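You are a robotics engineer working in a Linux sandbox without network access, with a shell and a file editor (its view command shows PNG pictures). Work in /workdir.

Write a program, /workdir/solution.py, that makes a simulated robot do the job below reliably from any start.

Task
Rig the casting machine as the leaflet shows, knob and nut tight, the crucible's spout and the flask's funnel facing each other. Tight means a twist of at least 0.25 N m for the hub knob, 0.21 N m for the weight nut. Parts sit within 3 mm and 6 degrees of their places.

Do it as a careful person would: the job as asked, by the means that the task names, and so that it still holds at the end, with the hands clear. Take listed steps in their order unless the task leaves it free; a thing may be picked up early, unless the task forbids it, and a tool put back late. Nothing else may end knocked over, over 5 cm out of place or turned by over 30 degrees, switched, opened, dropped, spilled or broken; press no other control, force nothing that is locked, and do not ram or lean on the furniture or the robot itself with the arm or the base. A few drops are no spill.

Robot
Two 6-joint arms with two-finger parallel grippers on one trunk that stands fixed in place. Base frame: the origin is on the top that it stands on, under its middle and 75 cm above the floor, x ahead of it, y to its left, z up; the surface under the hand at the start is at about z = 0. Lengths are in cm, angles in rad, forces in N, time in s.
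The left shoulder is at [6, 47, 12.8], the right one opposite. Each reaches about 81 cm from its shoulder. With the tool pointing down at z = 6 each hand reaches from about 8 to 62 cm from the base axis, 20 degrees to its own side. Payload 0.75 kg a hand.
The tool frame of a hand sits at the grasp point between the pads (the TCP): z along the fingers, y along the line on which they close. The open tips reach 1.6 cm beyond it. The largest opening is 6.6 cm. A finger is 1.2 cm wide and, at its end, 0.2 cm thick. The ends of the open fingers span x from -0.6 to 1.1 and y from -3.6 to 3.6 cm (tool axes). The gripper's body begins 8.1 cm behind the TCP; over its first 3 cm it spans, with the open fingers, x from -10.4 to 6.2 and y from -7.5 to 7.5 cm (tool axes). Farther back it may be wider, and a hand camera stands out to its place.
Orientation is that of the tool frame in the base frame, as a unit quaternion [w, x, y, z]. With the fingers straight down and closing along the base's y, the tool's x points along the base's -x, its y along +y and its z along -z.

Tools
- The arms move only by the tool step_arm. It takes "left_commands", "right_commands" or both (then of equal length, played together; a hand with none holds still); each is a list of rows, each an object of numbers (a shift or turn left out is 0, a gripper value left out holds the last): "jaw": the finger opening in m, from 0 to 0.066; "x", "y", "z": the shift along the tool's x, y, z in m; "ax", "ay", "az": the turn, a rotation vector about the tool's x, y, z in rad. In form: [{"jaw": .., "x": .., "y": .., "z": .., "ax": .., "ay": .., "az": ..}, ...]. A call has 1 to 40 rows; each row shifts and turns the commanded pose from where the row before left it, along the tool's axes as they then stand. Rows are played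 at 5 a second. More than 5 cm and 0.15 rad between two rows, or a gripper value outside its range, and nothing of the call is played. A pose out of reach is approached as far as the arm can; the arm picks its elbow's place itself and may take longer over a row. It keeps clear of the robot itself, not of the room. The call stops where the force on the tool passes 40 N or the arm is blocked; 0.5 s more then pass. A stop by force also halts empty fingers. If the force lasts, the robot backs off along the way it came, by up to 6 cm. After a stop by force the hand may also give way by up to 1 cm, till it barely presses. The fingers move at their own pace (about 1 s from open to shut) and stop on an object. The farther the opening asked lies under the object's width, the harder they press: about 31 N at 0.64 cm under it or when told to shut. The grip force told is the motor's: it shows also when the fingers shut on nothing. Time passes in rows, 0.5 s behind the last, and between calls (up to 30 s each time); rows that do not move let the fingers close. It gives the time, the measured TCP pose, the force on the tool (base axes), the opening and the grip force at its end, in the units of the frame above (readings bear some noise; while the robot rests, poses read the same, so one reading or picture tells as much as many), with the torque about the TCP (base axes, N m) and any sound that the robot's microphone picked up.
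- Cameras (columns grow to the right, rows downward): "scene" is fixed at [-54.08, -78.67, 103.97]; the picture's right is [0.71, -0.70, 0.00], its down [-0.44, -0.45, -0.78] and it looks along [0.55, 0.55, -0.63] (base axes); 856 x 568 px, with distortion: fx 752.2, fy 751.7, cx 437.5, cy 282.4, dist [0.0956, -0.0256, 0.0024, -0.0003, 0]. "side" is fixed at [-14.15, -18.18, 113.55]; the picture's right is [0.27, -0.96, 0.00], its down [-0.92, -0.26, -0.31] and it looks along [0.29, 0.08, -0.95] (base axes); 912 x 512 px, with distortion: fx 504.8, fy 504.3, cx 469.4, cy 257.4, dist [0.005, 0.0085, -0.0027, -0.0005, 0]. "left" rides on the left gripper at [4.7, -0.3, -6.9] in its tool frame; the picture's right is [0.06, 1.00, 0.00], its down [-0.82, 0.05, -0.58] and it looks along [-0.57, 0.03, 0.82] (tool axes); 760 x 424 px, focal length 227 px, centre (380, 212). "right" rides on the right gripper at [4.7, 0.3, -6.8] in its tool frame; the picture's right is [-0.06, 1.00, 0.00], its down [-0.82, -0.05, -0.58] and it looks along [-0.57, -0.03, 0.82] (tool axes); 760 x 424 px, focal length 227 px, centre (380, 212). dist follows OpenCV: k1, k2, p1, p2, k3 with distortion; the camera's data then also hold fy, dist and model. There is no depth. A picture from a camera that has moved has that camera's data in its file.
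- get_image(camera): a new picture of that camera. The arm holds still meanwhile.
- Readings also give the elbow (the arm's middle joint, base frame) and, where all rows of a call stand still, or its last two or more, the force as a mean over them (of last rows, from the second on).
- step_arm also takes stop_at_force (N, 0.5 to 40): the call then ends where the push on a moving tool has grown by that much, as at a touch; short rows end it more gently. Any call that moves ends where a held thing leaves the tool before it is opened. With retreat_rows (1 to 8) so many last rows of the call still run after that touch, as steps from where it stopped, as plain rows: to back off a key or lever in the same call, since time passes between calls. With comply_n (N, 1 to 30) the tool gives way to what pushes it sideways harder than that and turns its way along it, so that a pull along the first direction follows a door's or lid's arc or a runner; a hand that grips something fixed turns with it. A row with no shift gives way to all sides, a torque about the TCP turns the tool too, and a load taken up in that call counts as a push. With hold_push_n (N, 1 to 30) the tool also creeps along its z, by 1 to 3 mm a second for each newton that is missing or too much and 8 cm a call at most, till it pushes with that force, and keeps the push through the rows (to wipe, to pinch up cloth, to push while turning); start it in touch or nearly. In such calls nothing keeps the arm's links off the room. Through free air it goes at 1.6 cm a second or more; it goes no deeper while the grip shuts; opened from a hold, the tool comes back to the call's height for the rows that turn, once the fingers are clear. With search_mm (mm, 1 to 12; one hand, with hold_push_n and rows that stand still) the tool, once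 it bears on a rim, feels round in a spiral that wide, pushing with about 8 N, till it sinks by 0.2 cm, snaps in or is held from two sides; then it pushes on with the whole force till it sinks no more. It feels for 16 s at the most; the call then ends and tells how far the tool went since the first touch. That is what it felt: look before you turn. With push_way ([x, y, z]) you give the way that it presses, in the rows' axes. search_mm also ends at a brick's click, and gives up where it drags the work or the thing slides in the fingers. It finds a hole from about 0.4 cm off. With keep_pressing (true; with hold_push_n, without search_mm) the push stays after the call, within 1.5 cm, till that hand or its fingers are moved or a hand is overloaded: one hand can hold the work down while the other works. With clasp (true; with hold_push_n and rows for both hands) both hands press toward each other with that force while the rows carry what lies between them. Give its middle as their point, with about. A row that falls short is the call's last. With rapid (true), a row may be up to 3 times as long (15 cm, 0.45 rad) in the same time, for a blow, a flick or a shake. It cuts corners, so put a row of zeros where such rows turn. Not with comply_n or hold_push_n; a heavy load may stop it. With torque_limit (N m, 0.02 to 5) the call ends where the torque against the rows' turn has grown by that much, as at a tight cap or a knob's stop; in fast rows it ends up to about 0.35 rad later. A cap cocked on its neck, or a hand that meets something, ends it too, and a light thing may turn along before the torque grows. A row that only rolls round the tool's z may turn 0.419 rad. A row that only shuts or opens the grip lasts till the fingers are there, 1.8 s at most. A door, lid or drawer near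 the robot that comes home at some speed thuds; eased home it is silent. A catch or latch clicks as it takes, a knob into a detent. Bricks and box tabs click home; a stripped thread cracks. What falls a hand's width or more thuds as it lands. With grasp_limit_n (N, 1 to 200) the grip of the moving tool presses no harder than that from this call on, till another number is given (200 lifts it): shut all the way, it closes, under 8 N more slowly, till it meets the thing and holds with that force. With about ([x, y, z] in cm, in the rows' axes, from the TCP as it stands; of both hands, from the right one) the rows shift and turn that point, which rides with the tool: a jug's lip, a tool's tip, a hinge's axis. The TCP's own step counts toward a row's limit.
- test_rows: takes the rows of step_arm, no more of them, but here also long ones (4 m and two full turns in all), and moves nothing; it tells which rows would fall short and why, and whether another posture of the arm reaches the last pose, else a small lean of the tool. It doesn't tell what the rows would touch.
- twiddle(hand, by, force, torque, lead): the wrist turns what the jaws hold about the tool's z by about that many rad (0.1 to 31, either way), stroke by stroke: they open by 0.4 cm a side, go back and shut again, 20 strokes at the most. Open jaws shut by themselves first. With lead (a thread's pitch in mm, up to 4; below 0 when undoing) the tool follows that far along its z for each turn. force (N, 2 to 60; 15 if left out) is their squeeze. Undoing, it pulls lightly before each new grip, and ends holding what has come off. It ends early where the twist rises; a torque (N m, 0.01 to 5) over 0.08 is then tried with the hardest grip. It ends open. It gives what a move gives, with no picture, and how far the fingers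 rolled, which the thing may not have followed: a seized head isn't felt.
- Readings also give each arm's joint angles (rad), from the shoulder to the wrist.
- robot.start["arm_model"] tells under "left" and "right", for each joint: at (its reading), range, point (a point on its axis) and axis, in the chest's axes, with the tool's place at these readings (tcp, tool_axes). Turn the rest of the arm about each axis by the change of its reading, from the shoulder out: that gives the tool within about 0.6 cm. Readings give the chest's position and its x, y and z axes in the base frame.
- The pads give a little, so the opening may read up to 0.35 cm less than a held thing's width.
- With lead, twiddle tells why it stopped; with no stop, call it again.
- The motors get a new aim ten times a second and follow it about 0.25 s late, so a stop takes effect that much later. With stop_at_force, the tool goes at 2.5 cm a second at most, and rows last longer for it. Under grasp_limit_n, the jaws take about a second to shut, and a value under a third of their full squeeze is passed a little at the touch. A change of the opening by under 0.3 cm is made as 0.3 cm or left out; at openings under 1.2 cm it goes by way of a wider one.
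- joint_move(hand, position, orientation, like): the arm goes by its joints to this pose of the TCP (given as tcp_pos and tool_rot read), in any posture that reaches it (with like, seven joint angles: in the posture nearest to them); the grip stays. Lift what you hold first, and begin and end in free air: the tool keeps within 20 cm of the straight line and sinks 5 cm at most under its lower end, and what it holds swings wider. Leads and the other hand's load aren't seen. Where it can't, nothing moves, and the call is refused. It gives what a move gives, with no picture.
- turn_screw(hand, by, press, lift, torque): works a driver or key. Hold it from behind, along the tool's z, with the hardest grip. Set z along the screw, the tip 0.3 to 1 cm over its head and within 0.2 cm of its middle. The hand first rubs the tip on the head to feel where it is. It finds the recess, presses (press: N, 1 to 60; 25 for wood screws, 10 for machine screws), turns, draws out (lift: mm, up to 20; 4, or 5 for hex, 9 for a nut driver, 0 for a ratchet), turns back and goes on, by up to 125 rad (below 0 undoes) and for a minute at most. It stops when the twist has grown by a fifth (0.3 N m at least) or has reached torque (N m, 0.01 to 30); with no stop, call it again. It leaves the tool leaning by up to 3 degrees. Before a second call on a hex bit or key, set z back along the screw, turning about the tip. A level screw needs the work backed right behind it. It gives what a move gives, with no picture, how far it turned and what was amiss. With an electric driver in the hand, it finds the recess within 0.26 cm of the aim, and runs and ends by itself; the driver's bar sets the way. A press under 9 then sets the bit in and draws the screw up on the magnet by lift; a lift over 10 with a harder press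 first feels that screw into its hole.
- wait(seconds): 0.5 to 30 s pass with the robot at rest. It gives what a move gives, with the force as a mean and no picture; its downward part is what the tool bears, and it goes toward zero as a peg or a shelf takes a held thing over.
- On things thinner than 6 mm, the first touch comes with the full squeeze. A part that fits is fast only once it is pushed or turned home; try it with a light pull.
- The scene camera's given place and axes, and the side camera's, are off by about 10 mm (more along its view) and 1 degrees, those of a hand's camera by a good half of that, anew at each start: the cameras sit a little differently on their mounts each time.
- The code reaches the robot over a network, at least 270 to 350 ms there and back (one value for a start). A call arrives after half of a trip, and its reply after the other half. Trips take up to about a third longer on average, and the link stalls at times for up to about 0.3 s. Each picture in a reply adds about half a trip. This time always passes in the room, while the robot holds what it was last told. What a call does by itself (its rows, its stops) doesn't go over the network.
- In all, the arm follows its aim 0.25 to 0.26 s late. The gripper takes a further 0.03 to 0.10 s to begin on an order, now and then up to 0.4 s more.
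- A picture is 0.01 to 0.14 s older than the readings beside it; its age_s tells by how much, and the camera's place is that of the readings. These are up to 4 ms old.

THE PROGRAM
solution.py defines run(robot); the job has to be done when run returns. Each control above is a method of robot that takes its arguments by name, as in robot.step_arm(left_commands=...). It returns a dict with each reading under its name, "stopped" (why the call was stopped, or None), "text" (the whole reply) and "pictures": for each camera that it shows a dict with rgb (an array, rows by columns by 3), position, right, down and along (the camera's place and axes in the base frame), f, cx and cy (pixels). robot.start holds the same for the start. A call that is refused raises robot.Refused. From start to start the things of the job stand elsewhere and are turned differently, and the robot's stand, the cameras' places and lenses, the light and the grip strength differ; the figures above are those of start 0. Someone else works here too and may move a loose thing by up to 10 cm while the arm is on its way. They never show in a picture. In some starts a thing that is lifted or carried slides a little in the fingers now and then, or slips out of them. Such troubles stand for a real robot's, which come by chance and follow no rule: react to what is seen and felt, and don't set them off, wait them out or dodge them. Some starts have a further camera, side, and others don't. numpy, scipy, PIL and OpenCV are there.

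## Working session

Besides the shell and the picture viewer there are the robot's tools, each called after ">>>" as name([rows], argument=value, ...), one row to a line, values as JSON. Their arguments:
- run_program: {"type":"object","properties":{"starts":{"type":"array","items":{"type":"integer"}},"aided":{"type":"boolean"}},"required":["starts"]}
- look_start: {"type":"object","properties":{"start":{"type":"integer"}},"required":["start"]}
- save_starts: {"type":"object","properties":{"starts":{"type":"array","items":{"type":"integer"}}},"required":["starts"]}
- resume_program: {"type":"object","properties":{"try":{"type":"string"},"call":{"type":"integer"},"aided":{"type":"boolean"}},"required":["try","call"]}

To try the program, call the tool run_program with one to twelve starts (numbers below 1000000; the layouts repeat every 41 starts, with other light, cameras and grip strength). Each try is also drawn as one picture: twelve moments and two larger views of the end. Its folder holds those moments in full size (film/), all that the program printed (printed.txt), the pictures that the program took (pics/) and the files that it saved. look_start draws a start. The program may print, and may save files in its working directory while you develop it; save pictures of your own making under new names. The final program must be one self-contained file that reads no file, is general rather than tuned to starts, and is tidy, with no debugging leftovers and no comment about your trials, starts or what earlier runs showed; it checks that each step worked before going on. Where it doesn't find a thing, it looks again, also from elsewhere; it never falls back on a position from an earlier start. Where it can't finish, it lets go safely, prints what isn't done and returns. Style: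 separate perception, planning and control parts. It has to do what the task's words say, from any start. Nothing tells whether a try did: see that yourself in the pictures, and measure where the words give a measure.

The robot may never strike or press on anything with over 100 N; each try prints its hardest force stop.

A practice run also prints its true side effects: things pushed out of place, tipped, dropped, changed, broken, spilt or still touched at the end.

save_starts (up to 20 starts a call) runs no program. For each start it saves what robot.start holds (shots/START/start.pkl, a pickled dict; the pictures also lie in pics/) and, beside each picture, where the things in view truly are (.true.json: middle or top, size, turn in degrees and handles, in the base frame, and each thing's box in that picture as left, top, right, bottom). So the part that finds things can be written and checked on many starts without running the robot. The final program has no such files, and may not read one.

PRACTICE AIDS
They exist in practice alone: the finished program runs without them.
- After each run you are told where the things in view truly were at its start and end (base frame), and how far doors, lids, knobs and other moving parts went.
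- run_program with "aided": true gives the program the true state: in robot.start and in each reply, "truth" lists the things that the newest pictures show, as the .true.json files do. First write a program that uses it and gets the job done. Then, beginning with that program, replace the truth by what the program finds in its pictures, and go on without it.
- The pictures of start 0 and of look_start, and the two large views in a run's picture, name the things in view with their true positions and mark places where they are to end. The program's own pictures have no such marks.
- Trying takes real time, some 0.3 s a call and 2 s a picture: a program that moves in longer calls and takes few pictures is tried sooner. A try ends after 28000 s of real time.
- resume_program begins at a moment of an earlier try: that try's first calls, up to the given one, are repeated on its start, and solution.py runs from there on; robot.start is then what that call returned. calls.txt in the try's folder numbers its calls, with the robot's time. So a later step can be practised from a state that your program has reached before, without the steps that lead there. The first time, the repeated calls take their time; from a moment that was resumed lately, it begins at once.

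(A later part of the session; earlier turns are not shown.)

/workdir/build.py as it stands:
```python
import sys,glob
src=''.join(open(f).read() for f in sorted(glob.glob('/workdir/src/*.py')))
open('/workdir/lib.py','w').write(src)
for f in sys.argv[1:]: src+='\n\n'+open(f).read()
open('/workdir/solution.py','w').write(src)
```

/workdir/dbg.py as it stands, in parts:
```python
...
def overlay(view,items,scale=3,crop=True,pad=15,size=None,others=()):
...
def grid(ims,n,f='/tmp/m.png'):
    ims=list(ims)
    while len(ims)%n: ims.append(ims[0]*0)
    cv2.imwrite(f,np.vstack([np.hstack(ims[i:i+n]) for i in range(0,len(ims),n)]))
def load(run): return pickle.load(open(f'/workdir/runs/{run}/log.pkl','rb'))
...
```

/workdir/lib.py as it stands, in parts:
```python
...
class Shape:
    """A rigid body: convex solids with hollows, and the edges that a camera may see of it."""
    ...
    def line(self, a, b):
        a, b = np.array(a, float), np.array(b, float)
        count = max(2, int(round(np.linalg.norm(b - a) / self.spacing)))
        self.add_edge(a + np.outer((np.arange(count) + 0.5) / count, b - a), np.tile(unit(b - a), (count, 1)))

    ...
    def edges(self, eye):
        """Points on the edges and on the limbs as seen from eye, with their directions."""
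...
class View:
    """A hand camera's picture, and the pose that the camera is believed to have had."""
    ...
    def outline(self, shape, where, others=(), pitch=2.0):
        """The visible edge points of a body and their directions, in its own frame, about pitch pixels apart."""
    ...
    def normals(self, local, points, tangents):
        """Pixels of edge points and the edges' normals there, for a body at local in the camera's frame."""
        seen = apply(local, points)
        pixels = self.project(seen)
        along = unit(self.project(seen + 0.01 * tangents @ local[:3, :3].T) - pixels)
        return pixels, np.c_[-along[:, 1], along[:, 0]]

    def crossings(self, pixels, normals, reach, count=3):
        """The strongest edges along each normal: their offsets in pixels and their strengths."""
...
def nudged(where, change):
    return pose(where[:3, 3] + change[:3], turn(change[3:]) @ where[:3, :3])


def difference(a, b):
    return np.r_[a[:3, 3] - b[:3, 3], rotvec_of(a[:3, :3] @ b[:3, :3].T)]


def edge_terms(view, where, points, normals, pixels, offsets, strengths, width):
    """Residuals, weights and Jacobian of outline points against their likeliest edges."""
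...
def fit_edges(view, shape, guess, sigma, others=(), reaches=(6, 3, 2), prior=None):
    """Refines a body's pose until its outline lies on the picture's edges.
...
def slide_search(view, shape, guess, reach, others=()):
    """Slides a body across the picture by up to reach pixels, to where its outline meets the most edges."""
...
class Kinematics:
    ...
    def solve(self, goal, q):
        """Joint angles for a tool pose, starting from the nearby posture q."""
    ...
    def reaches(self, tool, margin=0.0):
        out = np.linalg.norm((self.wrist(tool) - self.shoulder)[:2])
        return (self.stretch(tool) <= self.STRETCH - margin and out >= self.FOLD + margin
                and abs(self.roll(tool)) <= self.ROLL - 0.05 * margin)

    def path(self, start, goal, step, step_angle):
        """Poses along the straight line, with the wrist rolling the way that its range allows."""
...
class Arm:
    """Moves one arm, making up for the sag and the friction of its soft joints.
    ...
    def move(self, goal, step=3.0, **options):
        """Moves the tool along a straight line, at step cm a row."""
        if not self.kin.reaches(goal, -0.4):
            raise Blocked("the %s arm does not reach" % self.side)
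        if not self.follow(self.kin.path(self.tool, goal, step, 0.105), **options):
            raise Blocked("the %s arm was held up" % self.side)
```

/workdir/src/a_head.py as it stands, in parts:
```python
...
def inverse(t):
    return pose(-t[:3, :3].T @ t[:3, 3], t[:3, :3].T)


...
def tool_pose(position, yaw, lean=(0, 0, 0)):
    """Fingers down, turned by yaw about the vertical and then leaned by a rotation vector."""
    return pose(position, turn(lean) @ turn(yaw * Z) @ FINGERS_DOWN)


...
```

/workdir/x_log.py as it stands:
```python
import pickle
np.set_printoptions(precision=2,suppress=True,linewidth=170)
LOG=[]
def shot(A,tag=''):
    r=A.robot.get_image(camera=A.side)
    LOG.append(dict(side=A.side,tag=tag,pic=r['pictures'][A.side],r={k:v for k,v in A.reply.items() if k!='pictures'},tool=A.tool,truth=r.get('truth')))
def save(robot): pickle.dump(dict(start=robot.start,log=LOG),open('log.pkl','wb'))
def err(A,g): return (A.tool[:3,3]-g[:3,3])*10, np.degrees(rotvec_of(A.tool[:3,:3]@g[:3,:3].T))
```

View /tmp/m.png

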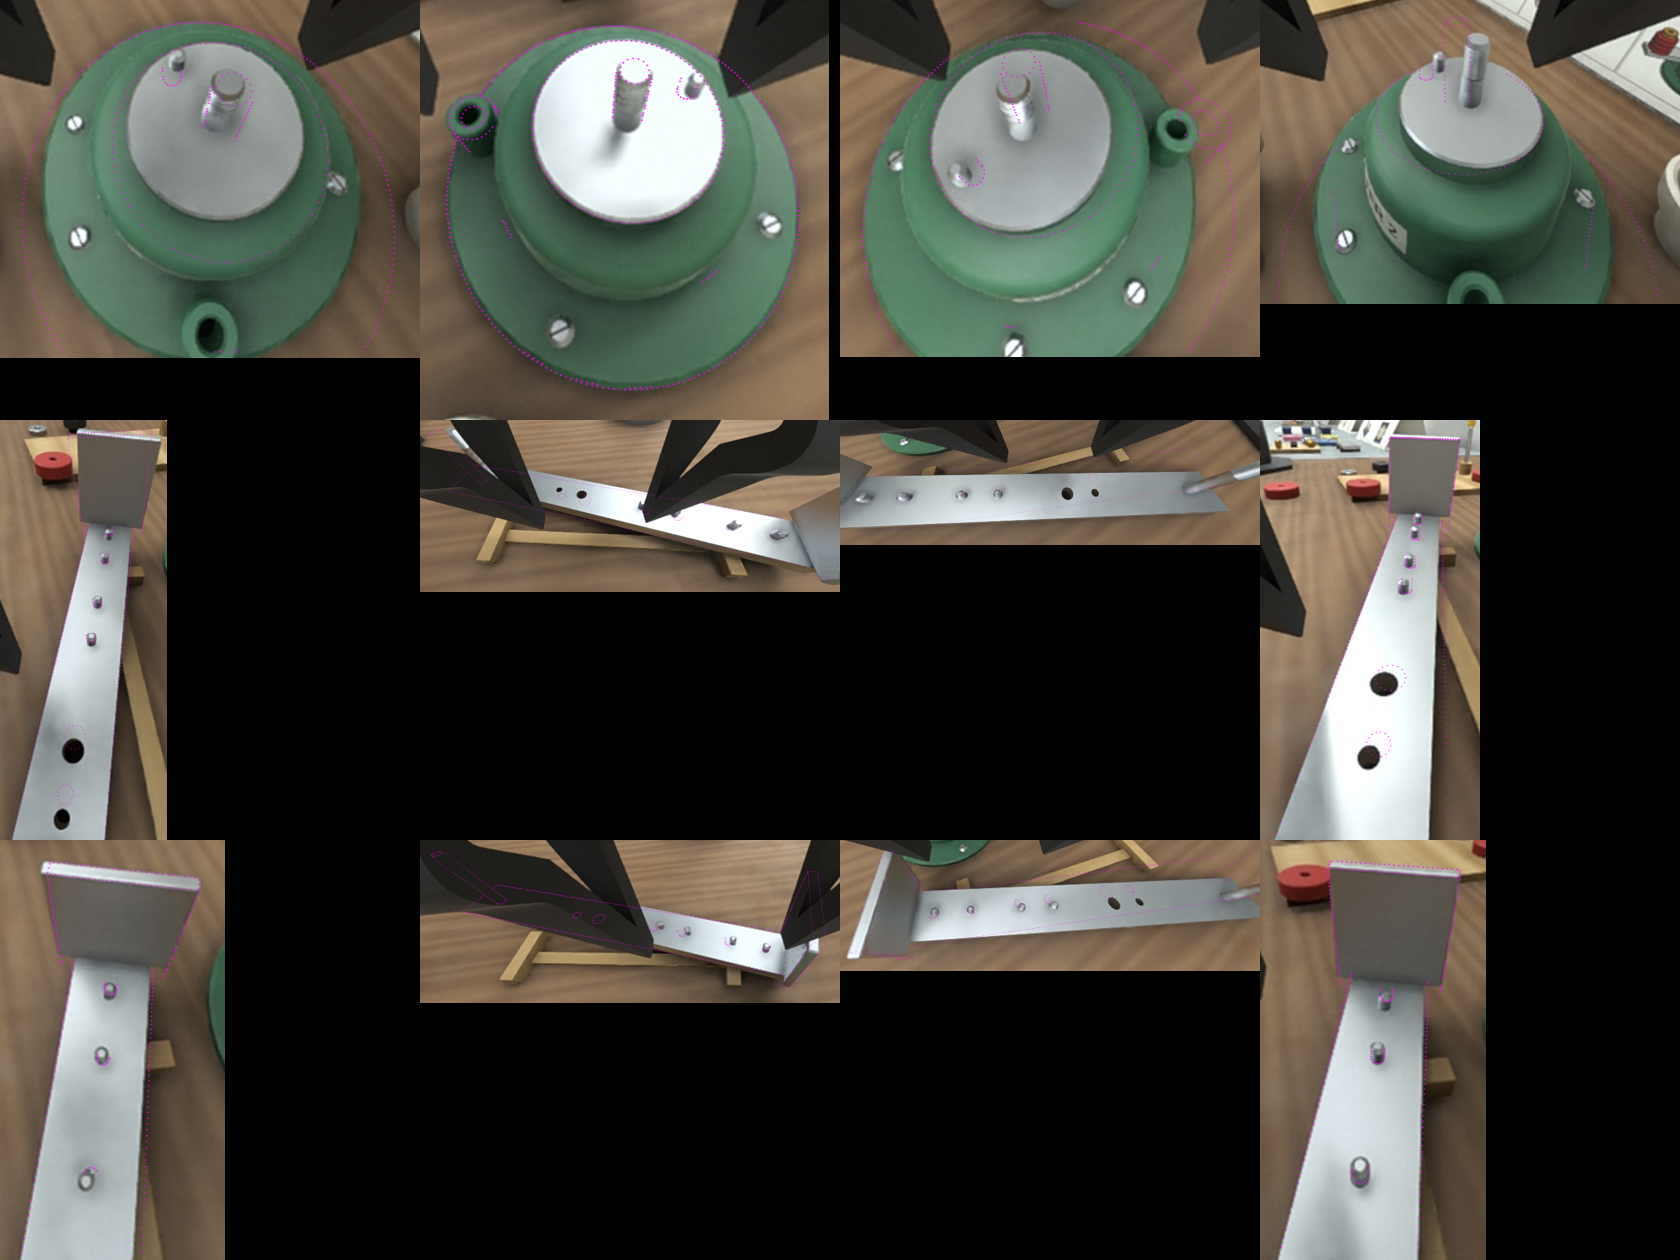

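```bash
cd /workdir
cat > x2.py <<'E'
def run(robot):
    L=Arm(robot,'left'); R=Arm(robot,'right')
    rng=np.random.default_rng(int(robot.start['left_tcp_pos'][0]*100))
    R.move(tool_pose([28,-45,30],0))
    for A,sg in ((L,1),(R,-1)):
        g=tool_pose([35,sg*25,24],0,-Y*0.5)
        A.move(g)
        for gap in (5,3.5,2,0.0,6.6):
            A.move(g,gap=gap,rest=6); shot(A,'gap')
        n=0
        while n<22:
            p=np.array([rng.uniform(16,42),sg*rng.uniform(-8,40),rng.uniform(16,24)])
            g=tool_pose(p,rng.uniform(-np.pi,np.pi),np.r_[rng.normal(size=2)*0.12,0])
            if not A.kin.reaches(g,0.5) or not all(A.kin.reaches(t) for t in A.kin.path(A.tool,g,3,.1)): continue
            try: A.move(g,rest=2); shot(A,'cal')
            except Blocked as e: print(e,A.reply['text'][-400:-150])
            n+=1
        A.move(tool_pose([28,sg*45,30],0))
    save(robot)
E
python3 build.py x_log.py x2.py
```

```text
(no output)
```

>>> run_program(starts=[28,1,27,39], aided=true)

```text
start 28: the program ran to its end; ended at 390 s after 126 calls; force stops 0; side effects: none; picture: runs/009_start28/film.png
truly, at the start (base frame, cm): casting arm middle [18.0, 1.5, 4.9], turned -90.0 degrees; thick washer middle [30.0, 30.9, 1.4], turned 164.0 degrees; counterweight middle [29.9, 17.3, 0.7], turned 7.0 degrees; counterweight middle [8.7, 14.4, 0.7], turned 18.0 degrees; counterweight middle [21.0, 29.6, 1.7], turned 5.0 degrees; stop rod middle [43.0, 36.4, 6.0], turned -88.0 degrees; flask cradle middle [9.3, -7.2, 1.4], turned -168.0 degrees; plaster flask middle [34.6, -13.1, 2.5], turned -78.0 degrees; crucible carriage middle [3.2, -25.5, 0.9], turned -48.0 degrees; crucible middle [20.8, -23.0, 1.9], turned 67.0 degrees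; hub knob middle [39.9, 13.9, 1.1], turned 164.0 degrees; weight nut middle [2.2, 12.5, 0.8], turned -34.0 degrees; flask chock middle [29.5, -23.0, 1.2], turned -90.0 degrees; casting machine leaflet middle [56.9, 1.5, 13.3], turned -90.0 degrees; arm rest middle [18.0, 1.5, 0.6], turned -90.0 degrees; weight board middle [33.2, 32.6, 1.5], turned -88.0 degrees
truly, at the end (base frame, cm): casting arm middle [18.0, 1.5, 4.9], turned -90.0 degrees; thick washer middle [30.0, 30.9, 1.4], turned 164.0 degrees; counterweight middle [29.9, 17.3, 0.7], turned 7.0 degrees; counterweight middle [8.7, 14.4, 0.7], turned 18.0 degrees; counterweight middle [21.0, 29.6, 1.7], turned 5.0 degrees; stop rod middle [43.0, 36.4, 6.0], turned -88.0 degrees; flask cradle middle [9.3, -7.2, 1.4], turned -168.0 degrees; plaster flask middle [34.6, -13.1, 2.5], turned -78.0 degrees; crucible carriage middle [3.2, -25.5, 0.9], turned -48.0 degrees; crucible middle [20.8, -23.0, 1.9], turned 67.0 degrees; hub knob middle [39.9, 13.9, 1.1], turned 164.0 degrees; weight nut middle [2.2, 12.5, 0.8], turned -34.0 degrees; stepped stick middle [32.0, -51.5, 8.0], turned -90.0 degrees; end knob middle [24.5, -51.5, 2.0], turned -90.0 degrees; stick board middle [28.5, -51.5, 1.0], turned -90.0 degrees; weight board middle [33.2, 32.6, 1.5], turned -88.0 degrees

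start 1: the program ran to its end; ended at 311 s after 116 calls; force stops 0; side effects: none; picture: runs/009_start1/film.png
truly, at the start (base frame, cm): casting arm middle [19.5, -11.1, 4.4], turned 63.0 degrees; thick washer middle [26.0, 35.2, 0.4], turned -73.0 degrees; counterweight middle [14.5, 22.8, 0.7], turned 4.0 degrees; counterweight middle [45.9, 21.1, 1.7], turned -7.0 degrees; counterweight middle [24.9, 18.1, 1.7], turned 104.0 degrees; stop rod middle [45.5, 27.0, 6.0], turned -90.0 degrees; flask cradle middle [23.0, -34.8, 1.4], turned -120.0 degrees; plaster flask middle [43.6, -23.1, 2.5], turned -138.0 degrees; crucible carriage middle [46.6, -32.4, 0.9], turned -70.0 degrees; crucible middle [45.6, -12.6, 1.9], turned -52.0 degrees; hub knob middle [32.4, 34.8, 1.1], turned -3.0 degrees; weight nut middle [41.4, 41.0, 0.8], turned -110.0 degrees; flask chock middle [34.5, -28.0, 1.2], turned -90.0 degrees; arm rest middle [23.1, -11.1, 0.6], turned -102.0 degrees; weight board middle [35.5, 23.5, 1.5], turned -90.0 degrees; casting machine leaflet middle [61.9, -3.5, 13.3], turned -90.0 degrees
truly, at the end (base frame, cm): casting arm middle [19.5, -11.1, 4.4], turned 63.0 degrees; thick washer middle [26.0, 35.2, 0.4], turned -73.0 degrees; counterweight middle [14.5, 22.8, 0.7], turned 4.0 degrees; counterweight middle [45.9, 21.1, 1.7], turned -7.0 degrees; counterweight middle [24.9, 18.1, 1.7], turned 104.0 degrees; stop rod middle [45.5, 27.0, 6.0], turned -90.0 degrees; flask cradle middle [23.0, -34.8, 1.4], turned -120.0 degrees; plaster flask middle [43.6, -23.1, 2.5], turned -138.0 degrees; crucible carriage middle [46.6, -32.4, 0.9], turned -70.0 degrees; crucible middle [45.6, -12.6, 1.9], turned -52.0 degrees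; hub knob middle [32.4, 34.8, 1.1], turned -3.0 degrees; weight nut middle [41.4, 41.0, 0.8], turned -110.0 degrees; stepped stick middle [37.0, -56.5, 8.0], turned -90.0 degrees; end knob middle [29.5, -56.5, 2.0], turned -90.0 degrees; stick board middle [33.5, -56.5, 1.0], turned -90.0 degrees; flask chock middle [34.5, -28.0, 1.2], turned -90.0 degrees
the left arm was held up  1.0, -0.003]
right_contact_force: [0.5, -0.7, 0.2]
right_ft_torque: [0.02, 0.0, -0.02]
right_finger_gap: 6.6
right_finger_force: 0.0
right_joint angles: [0.093, -0.436, 0.0, 1.742, -0.005, 1.822, 0.086]
right_elbow: [-1.2, -47.71, 42.5]
left joints 
the right arm was held up oint angles: [1.335, 0.585, 0.0, 0.92, -0.3, 1.761, -1.96]
right_elbow: [10.99, -26.1, 34.48]
right hand out of reach, approached as far as the arm can: row 35 (row 35: the arm would meet the robot's body; short by 0.8 cm and 0.087 rad)
right joints

start 27: the program crashed; ended at 308 s after 113 calls; force stops 0; side effects: none; picture: runs/009_start27/film.png
truly, at the start (base frame, cm): casting arm middle [22.9, 0.6, 4.9], turned -89.0 degrees; thick washer middle [12.5, -2.5, 0.4], turned -122.0 degrees; counterweight middle [35.4, 46.3, 0.7], turned 169.0 degrees; counterweight middle [46.8, 6.9, 0.7], turned 37.0 degrees; counterweight middle [27.3, 27.5, 1.7], turned 63.0 degrees; stop rod middle [46.7, 33.3, 6.0], turned -87.0 degrees; flask cradle middle [31.0, -8.0, 1.4], turned -145.0 degrees; plaster flask middle [49.5, -9.1, 2.5], turned 63.0 degrees; crucible carriage middle [40.7, -31.4, 0.9], turned 92.0 degrees; crucible middle [6.3, -15.2, 1.9], turned -48.0 degrees; hub knob middle [33.5, 16.1, 1.1], turned 100.0 degrees; weight nut middle [55.7, 41.2, 0.8], turned 137.0 degrees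; flask chock middle [34.5, -23.0, 1.2], turned -90.0 degrees; arm rest middle [22.9, 0.6, 0.6], turned -89.0 degrees; casting machine leaflet middle [61.9, 1.5, 13.3], turned -90.0 degrees; weight board middle [36.9, 29.2, 1.5], turned -87.0 degrees
truly, at the end (base frame, cm): casting arm middle [22.9, 0.6, 4.9], turned -89.0 degrees; thick washer middle [12.5, -2.5, 0.4], turned -122.0 degrees; counterweight middle [35.4, 46.3, 0.7], turned 169.0 degrees; counterweight middle [46.8, 6.9, 0.7], turned 37.0 degrees; counterweight middle [27.3, 27.5, 1.7], turned 63.0 degrees; stop rod middle [46.7, 33.3, 6.0], turned -87.0 degrees; flask cradle middle [31.0, -8.0, 1.4], turned -145.0 degrees; plaster flask middle [49.5, -9.1, 2.5], turned 63.0 degrees; crucible carriage middle [40.7, -31.4, 0.9], turned 92.0 degrees; crucible middle [6.3, -15.2, 1.9], turned -48.0 degrees; hub knob middle [33.5, 16.1, 1.1], turned 100.0 degrees; weight nut middle [55.7, 41.2, 0.8], turned 137.0 degrees; end knob middle [29.5, -51.5, 2.0], turned -90.0 degrees; stepped stick middle [37.0, -51.5, 8.0], turned -90.0 degrees; stick board middle [33.5, -51.5, 1.0], turned -90.0 degrees; flask chock middle [34.5, -23.0, 1.2], turned -90.0 degrees
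Traceback (most recent call last):
  File "solution.py", line 544, in run
    try: A.move(g,rest=2); shot(A,'cal')
         ~~~~~~^^^^^^^^^^
  File "solution.py", line 516, in move
    if not self.follow(self.kin.path(self.tool, goal, step, 0.105), **options):
           ~~~~~~~~~~~^^^^^^^^^^^^^^^^^^^^^^^^^^^^^^^^^^^^^^^^^^^^^^^^^^^^^^^^
  File "solution.py", line 502, in follow
    if not self.play(rows + [{"x": 0.0}] * rest, **options):
           ~~~~~~~~~^^^^^^^^^^^^^^^^^^^^^^^^^^^^^^^^^^^^^^^
  File "solution.py", line 489, in play
    self.read(self.robot.step_arm(**{self.side + "_commands": rows}, **options))
              ~~~~~~~~~~~~~~~~~~~^^^^^^^^^^^^^^^^^^^^^^^^^^^^^^^^^^^^^^^^^^^^^^
Refused: row 1 steps farther than a row can; nothing moved

start 39: the program ran to its end; ended at 309 s after 120 calls; force stops 0; side effects: none; picture: runs/009_start39/film.png
truly, at the start (base frame, cm): casting arm middle [23.0, 16.5, 4.9], turned -90.0 degrees; thick washer middle [29.4, 24.6, 0.4], turned 90.0 degrees; counterweight middle [44.2, 29.2, 0.7], turned 37.0 degrees; counterweight middle [6.4, 20.7, 0.7], turned -56.0 degrees; counterweight middle [50.1, 54.9, 0.7], turned 129.0 degrees; stop rod middle [45.5, 47.0, 6.0], turned -90.0 degrees; flask cradle middle [31.0, -23.4, 1.4], turned -17.0 degrees; plaster flask middle [35.9, 2.9, 2.5], turned 172.0 degrees; crucible carriage middle [46.0, 0.8, 0.9], turned -146.0 degrees; crucible middle [8.0, -15.9, 1.9], turned 121.0 degrees; hub knob middle [15.1, 26.4, 1.1], turned -175.0 degrees; weight nut middle [31.6, 31.9, 0.8], turned 66.0 degrees; flask chock middle [34.5, -8.0, 1.2], turned -90.0 degrees; arm rest middle [23.0, 16.5, 0.6], turned -90.0 degrees; stepped stick middle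 [37.0, -36.5, 8.0], turned -90.0 degrees; casting machine leaflet middle [61.9, 16.5, 13.3], turned -90.0 degrees
truly, at the end (base frame, cm): casting arm middle [23.0, 16.5, 4.9], turned -90.0 degrees; thick washer middle [29.4, 24.6, 0.4], turned 90.0 degrees; counterweight middle [44.2, 29.2, 0.7], turned 37.0 degrees; counterweight middle [6.4, 20.7, 0.7], turned -56.0 degrees; counterweight middle [50.1, 54.9, 0.7], turned 129.0 degrees; stop rod middle [45.5, 47.0, 6.0], turned -90.0 degrees; flask cradle middle [31.0, -23.4, 1.4], turned -17.0 degrees; plaster flask middle [35.9, 2.9, 2.5], turned 172.0 degrees; crucible carriage middle [46.0, 0.8, 0.9], turned -146.0 degrees; crucible middle [8.0, -15.9, 1.9], turned 121.0 degrees; hub knob middle [15.1, 26.4, 1.1], turned -175.0 degrees; weight nut middle [31.6, 31.9, 0.8], turned 66.0 degrees; stepped stick middle [37.0, -36.5, 8.0], turned -90.0 degrees; end knob middle [29.5, -36.5, 2.0], turned -90.0 degrees; weight board middle [35.5, 43.5, 1.5], turned -90.0 degrees; stick board middle [33.5, -36.5, 1.0], turned -90.0 degrees
```

```bash
cd /workdir; cat > t2.py <<'E'
from dbg import *
d=load('009_start28'); ims=[]
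for e in d['log']:
    if e['tag']=='gap':
        print(e['side'],e['r'][e['side']+'_finger_gap'],e['r'][e['side']+'_finger_force'])
        v=View(e['pic']); print((inverse(e['tool'])@v.camera)[:3].ravel().round(3)) if len(ims)%5==0 else 0
        im=(255*(v.rgb[:,:,::-1]/255.)**0.6).astype(np.uint8).copy()
        for x in range(0,760,50): cv2.line(im,(x,130),(x,136),(0,255,255),1); cv2.putText(im,str(x),(x-10,128),0,0.33,(0,255,255))
        for y in range(150,424,50): cv2.line(im,(376,y),(384,y),(0,255,255),1); cv2.putText(im,str(y),(386,y+3),0,0.33,(0,255,255))
        ims.append(im[115:])
grid([ims[i] for i in (9,6,8,4)],2)
E
python3 t2.py
```

```text
left 4.99 0.0
[ 0.06 -0.82 -0.57  4.61  1.    0.05  0.03 -0.36  0.   -0.57  0.82 -6.84]
left 3.51 0.1
left 2.0 0.1
left 0.0 17.2
left 6.61 0.1
right 4.99 0.0
[-0.06 -0.82 -0.57  4.67  1.   -0.05 -0.03  0.33 -0.   -0.57  0.82 -6.86]
right 3.51 0.1
right 2.0 0.0
right 0.0 17.2
right 6.61 0.2
```

View /tmp/m.png

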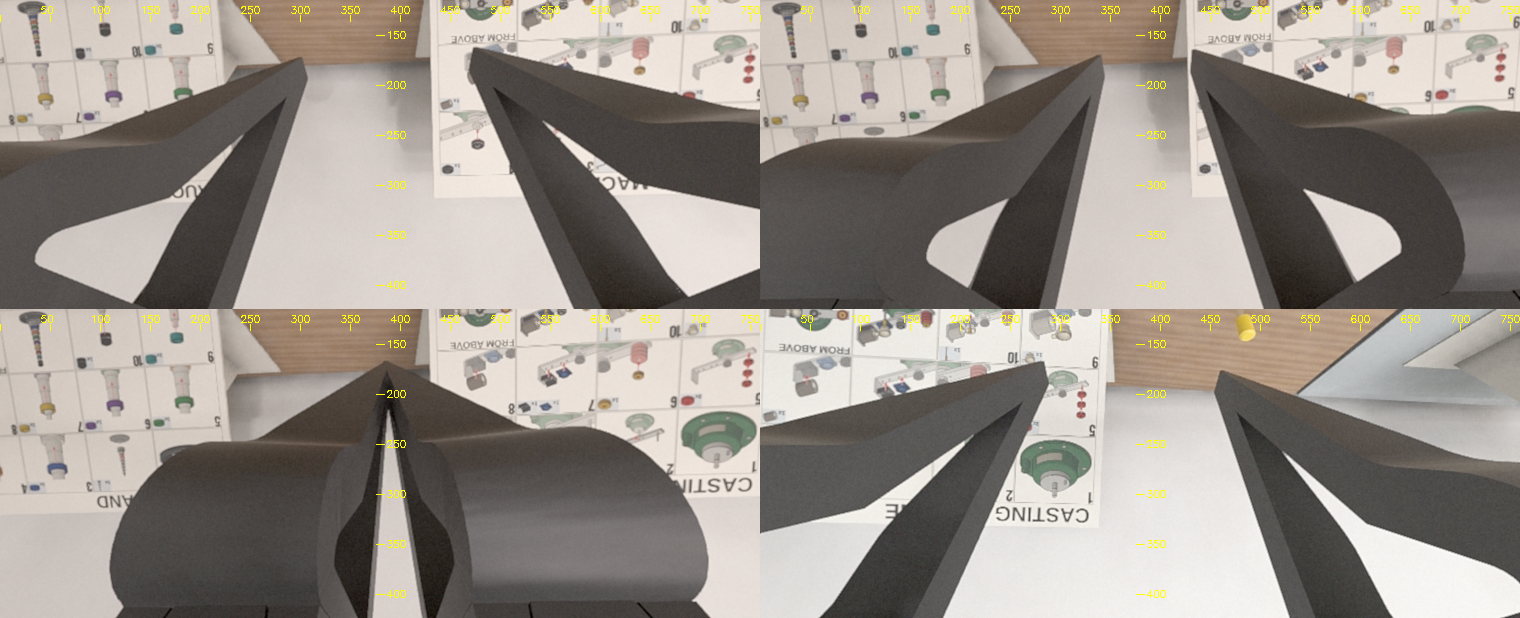

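```bash
cd /workdir
cat > multifit.py <<'E'
from dbg import *
from scipy.spatial import cKDTree
def multifit(maker,P,free,obs,iters=6,reach=3,psig=0.3,verbose=True,width=0.8):
    """obs: dicts(view,pose,prior,sigma,arg,group,others). views with the same group share a pose change (base frame)."""
    P=dict(P); P0=dict(P)
    groups=sorted({o.get('group',id(o)) for o in obs},key=str); gi={g:i for i,g in enumerate(groups)}
    nP=len(free); N=nP+6*len(groups)
    for it in range(iters):
        H=np.zeros((N,N)); g=np.zeros(N); cache={}; tot=0;cnt=0;ss=0
        rc=reach if it<iters-2 else 2; wd=max(width,reach*0.6*0.6**it)
        seen=set()
        for o in obs:
            a=o.get('arg')
            if a not in cache:
                mk=(lambda p: maker(p) if a is None else maker(p,a))
                cache[a]=(mk(P),[mk({**P,k:P[k]+0.002}) for k in free])
            S,Ss=cache[a]; v=o['view']; T=o['pose']
            pts,tan=v.outline(S,T,o.get('others',()))
            if len(pts)<12: continue
            px,n=v.normals(inverse(v.camera)@T,pts,tan)
            off,st=v.crossings(px,n,rc)
            gap,w,J=edge_terms(v,T,pts,n,px,off,st,wd)
            eye=(inverse(T)@v.camera)[:3,3]
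            JP=np.zeros((len(pts),nP))
            for k,S2 in enumerate(Ss):
                p2,t2=S2.edges(eye); _,i=cKDTree(np.c_[p2,t2*0.1]).query(np.c_[pts,tan*0.1])
                dl=p2[i]-pts; dl-=np.sum(dl*t2[i],1)[:,None]*t2[i]
                dl[np.linalg.norm(dl,axis=1)>0.01]=0
                JP[:,k]=np.sum((dl@T[:3,:3].T)*J[:,:3],1)/0.002
            b=nP+6*gi[o.get('group',id(o))]; idx=np.r_[0:nP,b:b+6]; Jf=np.c_[JP,J]
            H[np.ix_(idx,idx)]+=(Jf.T*w/wd**2)@Jf; g[idx]+=(Jf.T*w/wd**2)@gap
            if b not in seen:
                seen.add(b); pull=1/np.array(o['sigma'],float)**2
                H[b:b+6,b:b+6]+=np.diag(pull); g[b:b+6]+=pull*difference(o['prior'],T)
            tot+=w.sum();cnt+=len(w);ss+=(w*gap**2).sum(); o['support']=w.mean()
        H[range(nP),range(nP)]+=1/psig**2; g[:nP]+=np.array([P0[k]-P[k] for k in free])/psig**2
        H+=np.eye(N)*1e-6
        x=np.linalg.solve(H,g)
        for k,name in enumerate(free): P[name]+=x[k]
        for o in obs:
            b=nP+6*gi[o.get('group',id(o))]; o['pose']=nudged(o['pose'],x[b:b+6])
    sd=np.sqrt(np.diag(np.linalg.inv(H)))
    if verbose: print('support %.2f rms %.2f'%(tot/cnt,np.sqrt(ss/tot)),' '.join(f'{k}={P[k]:.3f}({sd[i]*1000:.0f})' for i,k in enumerate(free)))
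    return P
E
cat > t3.py <<'E'
from multifit import *
def fingers(p,gap):
    s=Shape(0.1)
    for sg in (-1,1):
        g=gap/2+p['g0']
        m=lambda x,y,z:np.array([x,sg*(g+y),z])
        A=m(p['w'],0,1.6);B=m(-p['w'],0,1.6);A2=m(p['w'],p['t'],1.6)
        far=m(-p['wf'],p['yf'],-5.4); near=m(p['wn'],p['yn'],-3.0)
        s.line(A,B); s.line(B,far); s.line(A2,near)
    return s
P=dict(w=0.53,t=0.15,wf=2.15,yf=0.3,wn=1.5,yn=2.3,g0=0.0)
obs=[]
for run in ('009_start28','009_start1','009_start39'):
    d=load(run)
    for side in ('left','right'):
        es=[e for e in d['log'] if e['side']==side and e['tag']=='gap' and e['r'][side+'_finger_gap']>1]
        mount=inverse(es[0]['tool'])@View(es[0]['pic']).camera
        e=es[-1]; v=View(e['pic'],mount); S=fingers(P,6.6)
        T,sc=slide_search(v,S,np.eye(4),30)
        T=fit_edges(v,S,T,[.5,.5,.5,.01,.01,.01],reaches=(12,8,6,3,2),prior=np.eye(4)).pose
        for e in es: obs.append(dict(view=View(e['pic'],mount),pose=T.copy(),prior=np.eye(4),sigma=[.5,.5,.5,.008,.008,.008],arg=e['r'][side+'_finger_gap'],group=run+side))
P=multifit(fingers,P,list(P),obs,iters=10,reach=6)
for o in obs[3::4]: print(o['group'],difference(o['pose'],np.eye(4))*[1,1,1,57,57,57],o['support'])
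grid([overlay(o['view'],[(fingers(P,o['arg']),o['pose'])],size=(600,300)) for o in (obs[3],obs[5],obs[10],obs[23])],2)
E
python3 t3.py
```

```text
support 0.88 rms 0.18 w=0.485(5) t=0.132(23) wf=3.039(29) yf=0.719(6) wn=1.399(18) yn=2.225(18) g0=0.001(3)
009_start28left [ 0.47 -0.39 -0.63  0.13 -0.05 -0.15] 0.9140271431830895
009_start28right [ 0.54  0.33 -0.34 -0.48  0.83 -0.26] 0.849594094791132
009_start1left [ 0.31  0.28  0.68 -0.49 -0.67  0.04] 0.921816418297023
009_start1right [ 0.09 -0.04  0.18 -0.3  -0.02 -0.36] 0.9124275171342778
009_start39left [ 0.33  0.12 -0.68  0.04  0.16  0.4 ] 0.8705356215475992
009_start39right [ 1.03  0.36 -0.3   0.04  0.25  0.01] 0.8536837119004331
```

View /tmp/m.png

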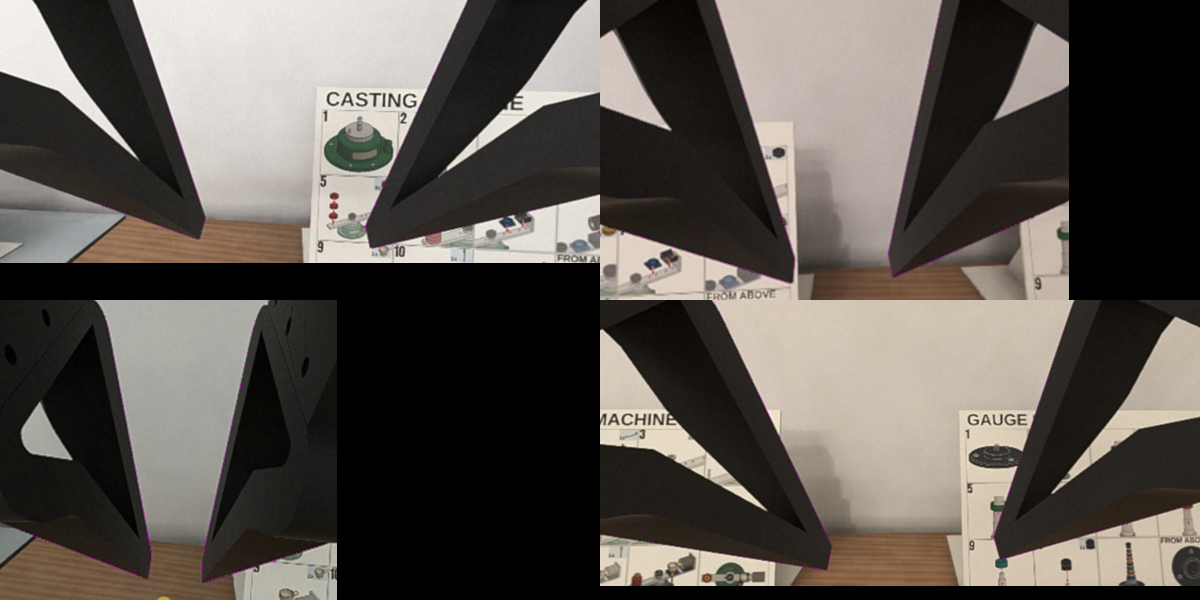

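```bash
cd /workdir && ls -la . src runs && wc -l src/*.py
```

```text
.:
total 160
drwxr-xr-x  7 agent agent  4096 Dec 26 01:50 .
drwxr-xr-x 22 root  root   4096 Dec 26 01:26 ..
-rw-r--r--  1 agent agent   733 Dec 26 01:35 an1.py
-rw-r--r--  1 agent agent   970 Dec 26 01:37 an2.py
-rw-r--r--  1 agent agent  1479 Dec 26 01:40 an3.py
-rw-r--r--  1 agent agent   516 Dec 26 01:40 an3b.py
-rw-r--r--  1 agent agent   225 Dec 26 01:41 build.py
-rw-r--r--  1 agent agent   999 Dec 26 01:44 crop.py
-rw-r--r--  1 agent agent  1403 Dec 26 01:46 dbg.py
-rw-r--r--  1 agent agent  2006 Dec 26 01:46 dims.py
-rw-r--r--  1 agent agent   696 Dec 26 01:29 dump.py
-rw-r--r--  1 agent agent  1194 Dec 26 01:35 kin.py
-rw-r--r--  1 agent agent 23475 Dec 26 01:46 lib.py
-rw-r--r--  1 agent agent   427 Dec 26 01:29 mont.py
-rw-r--r--  1 agent agent  2456 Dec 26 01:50 multifit.py
drwxr-xr-x  2 agent agent  4096 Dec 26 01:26 pics
drwxr-xr-x 14 agent agent  4096 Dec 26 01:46 runs
drwxr-xr-x 42 agent agent  4096 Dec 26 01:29 shots
-rw-r--r--  1 agent agent 24818 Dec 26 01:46 solution.py
drwxr-xr-x  2 agent agent  4096 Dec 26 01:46 src
drwxr-xr-x  3 agent agent  4096 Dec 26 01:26 start0
-rw-r--r--  1 agent agent   567 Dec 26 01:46 t1.py
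-rw-r--r--  1 agent agent   687 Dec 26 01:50 t2.py
-rw-r--r--  1 agent agent  1331 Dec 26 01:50 t3.py
-rw-r--r--  1 agent agent  1226 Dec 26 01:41 x1.py
-rw-r--r--  1 agent agent   866 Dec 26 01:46 x2.py
-rw-r--r--  1 agent agent   473 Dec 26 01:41 x_log.py
-rw-r--r--  1 agent agent  2160 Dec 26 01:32 xlib.py

runs:
total 56
drwxr-xr-x 14 agent agent 4096 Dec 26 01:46 .
drwxr-xr-x  7 agent agent 4096 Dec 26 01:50 ..
drwxr-xr-x  4 agent agent 4096 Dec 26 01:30 003_start1
drwxr-xr-x  4 agent agent 4096 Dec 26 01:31 004_start1
drwxr-xr-x  4 agent agent 4096 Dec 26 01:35 005_start1
drwxr-xr-x  4 agent agent 4096 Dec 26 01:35 005_start28
drwxr-xr-x  4 agent agent 4096 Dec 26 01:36 006_start1
drwxr-xr-x  4 agent agent 4096 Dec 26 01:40 007_start1
drwxr-xr-x  4 agent agent 4096 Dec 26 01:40 007_start28
drwxr-xr-x  4 agent agent 4096 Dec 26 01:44 008_start1
drwxr-xr-x  4 agent agent 4096 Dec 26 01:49 009_start1
drwxr-xr-x  4 agent agent 4096 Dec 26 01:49 009_start27
drwxr-xr-x  4 agent agent 4096 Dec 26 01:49 009_start28
drwxr-xr-x  4 agent agent 4096 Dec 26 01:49 009_start39

src:
total 44
drwxr-xr-x 2 agent agent 4096 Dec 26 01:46 .
drwxr-xr-x 7 agent agent 4096 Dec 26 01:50 ..
-rw-r--r-- 1 agent agent 2084 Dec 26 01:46 a_head.py
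-rw-r--r-- 1 agent agent 5155 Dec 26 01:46 b_shape.py
-rw-r--r-- 1 agent agent 8765 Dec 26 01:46 d_view.py
-rw-r--r-- 1 agent agent 3370 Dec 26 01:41 k_kinematics.py
-rw-r--r-- 1 agent agent 4101 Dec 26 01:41 p_arm.py
   82 src/a_head.py
  102 src/b_shape.py
  165 src/d_view.py
   73 src/k_kinematics.py
   95 src/p_arm.py
  517 total
```

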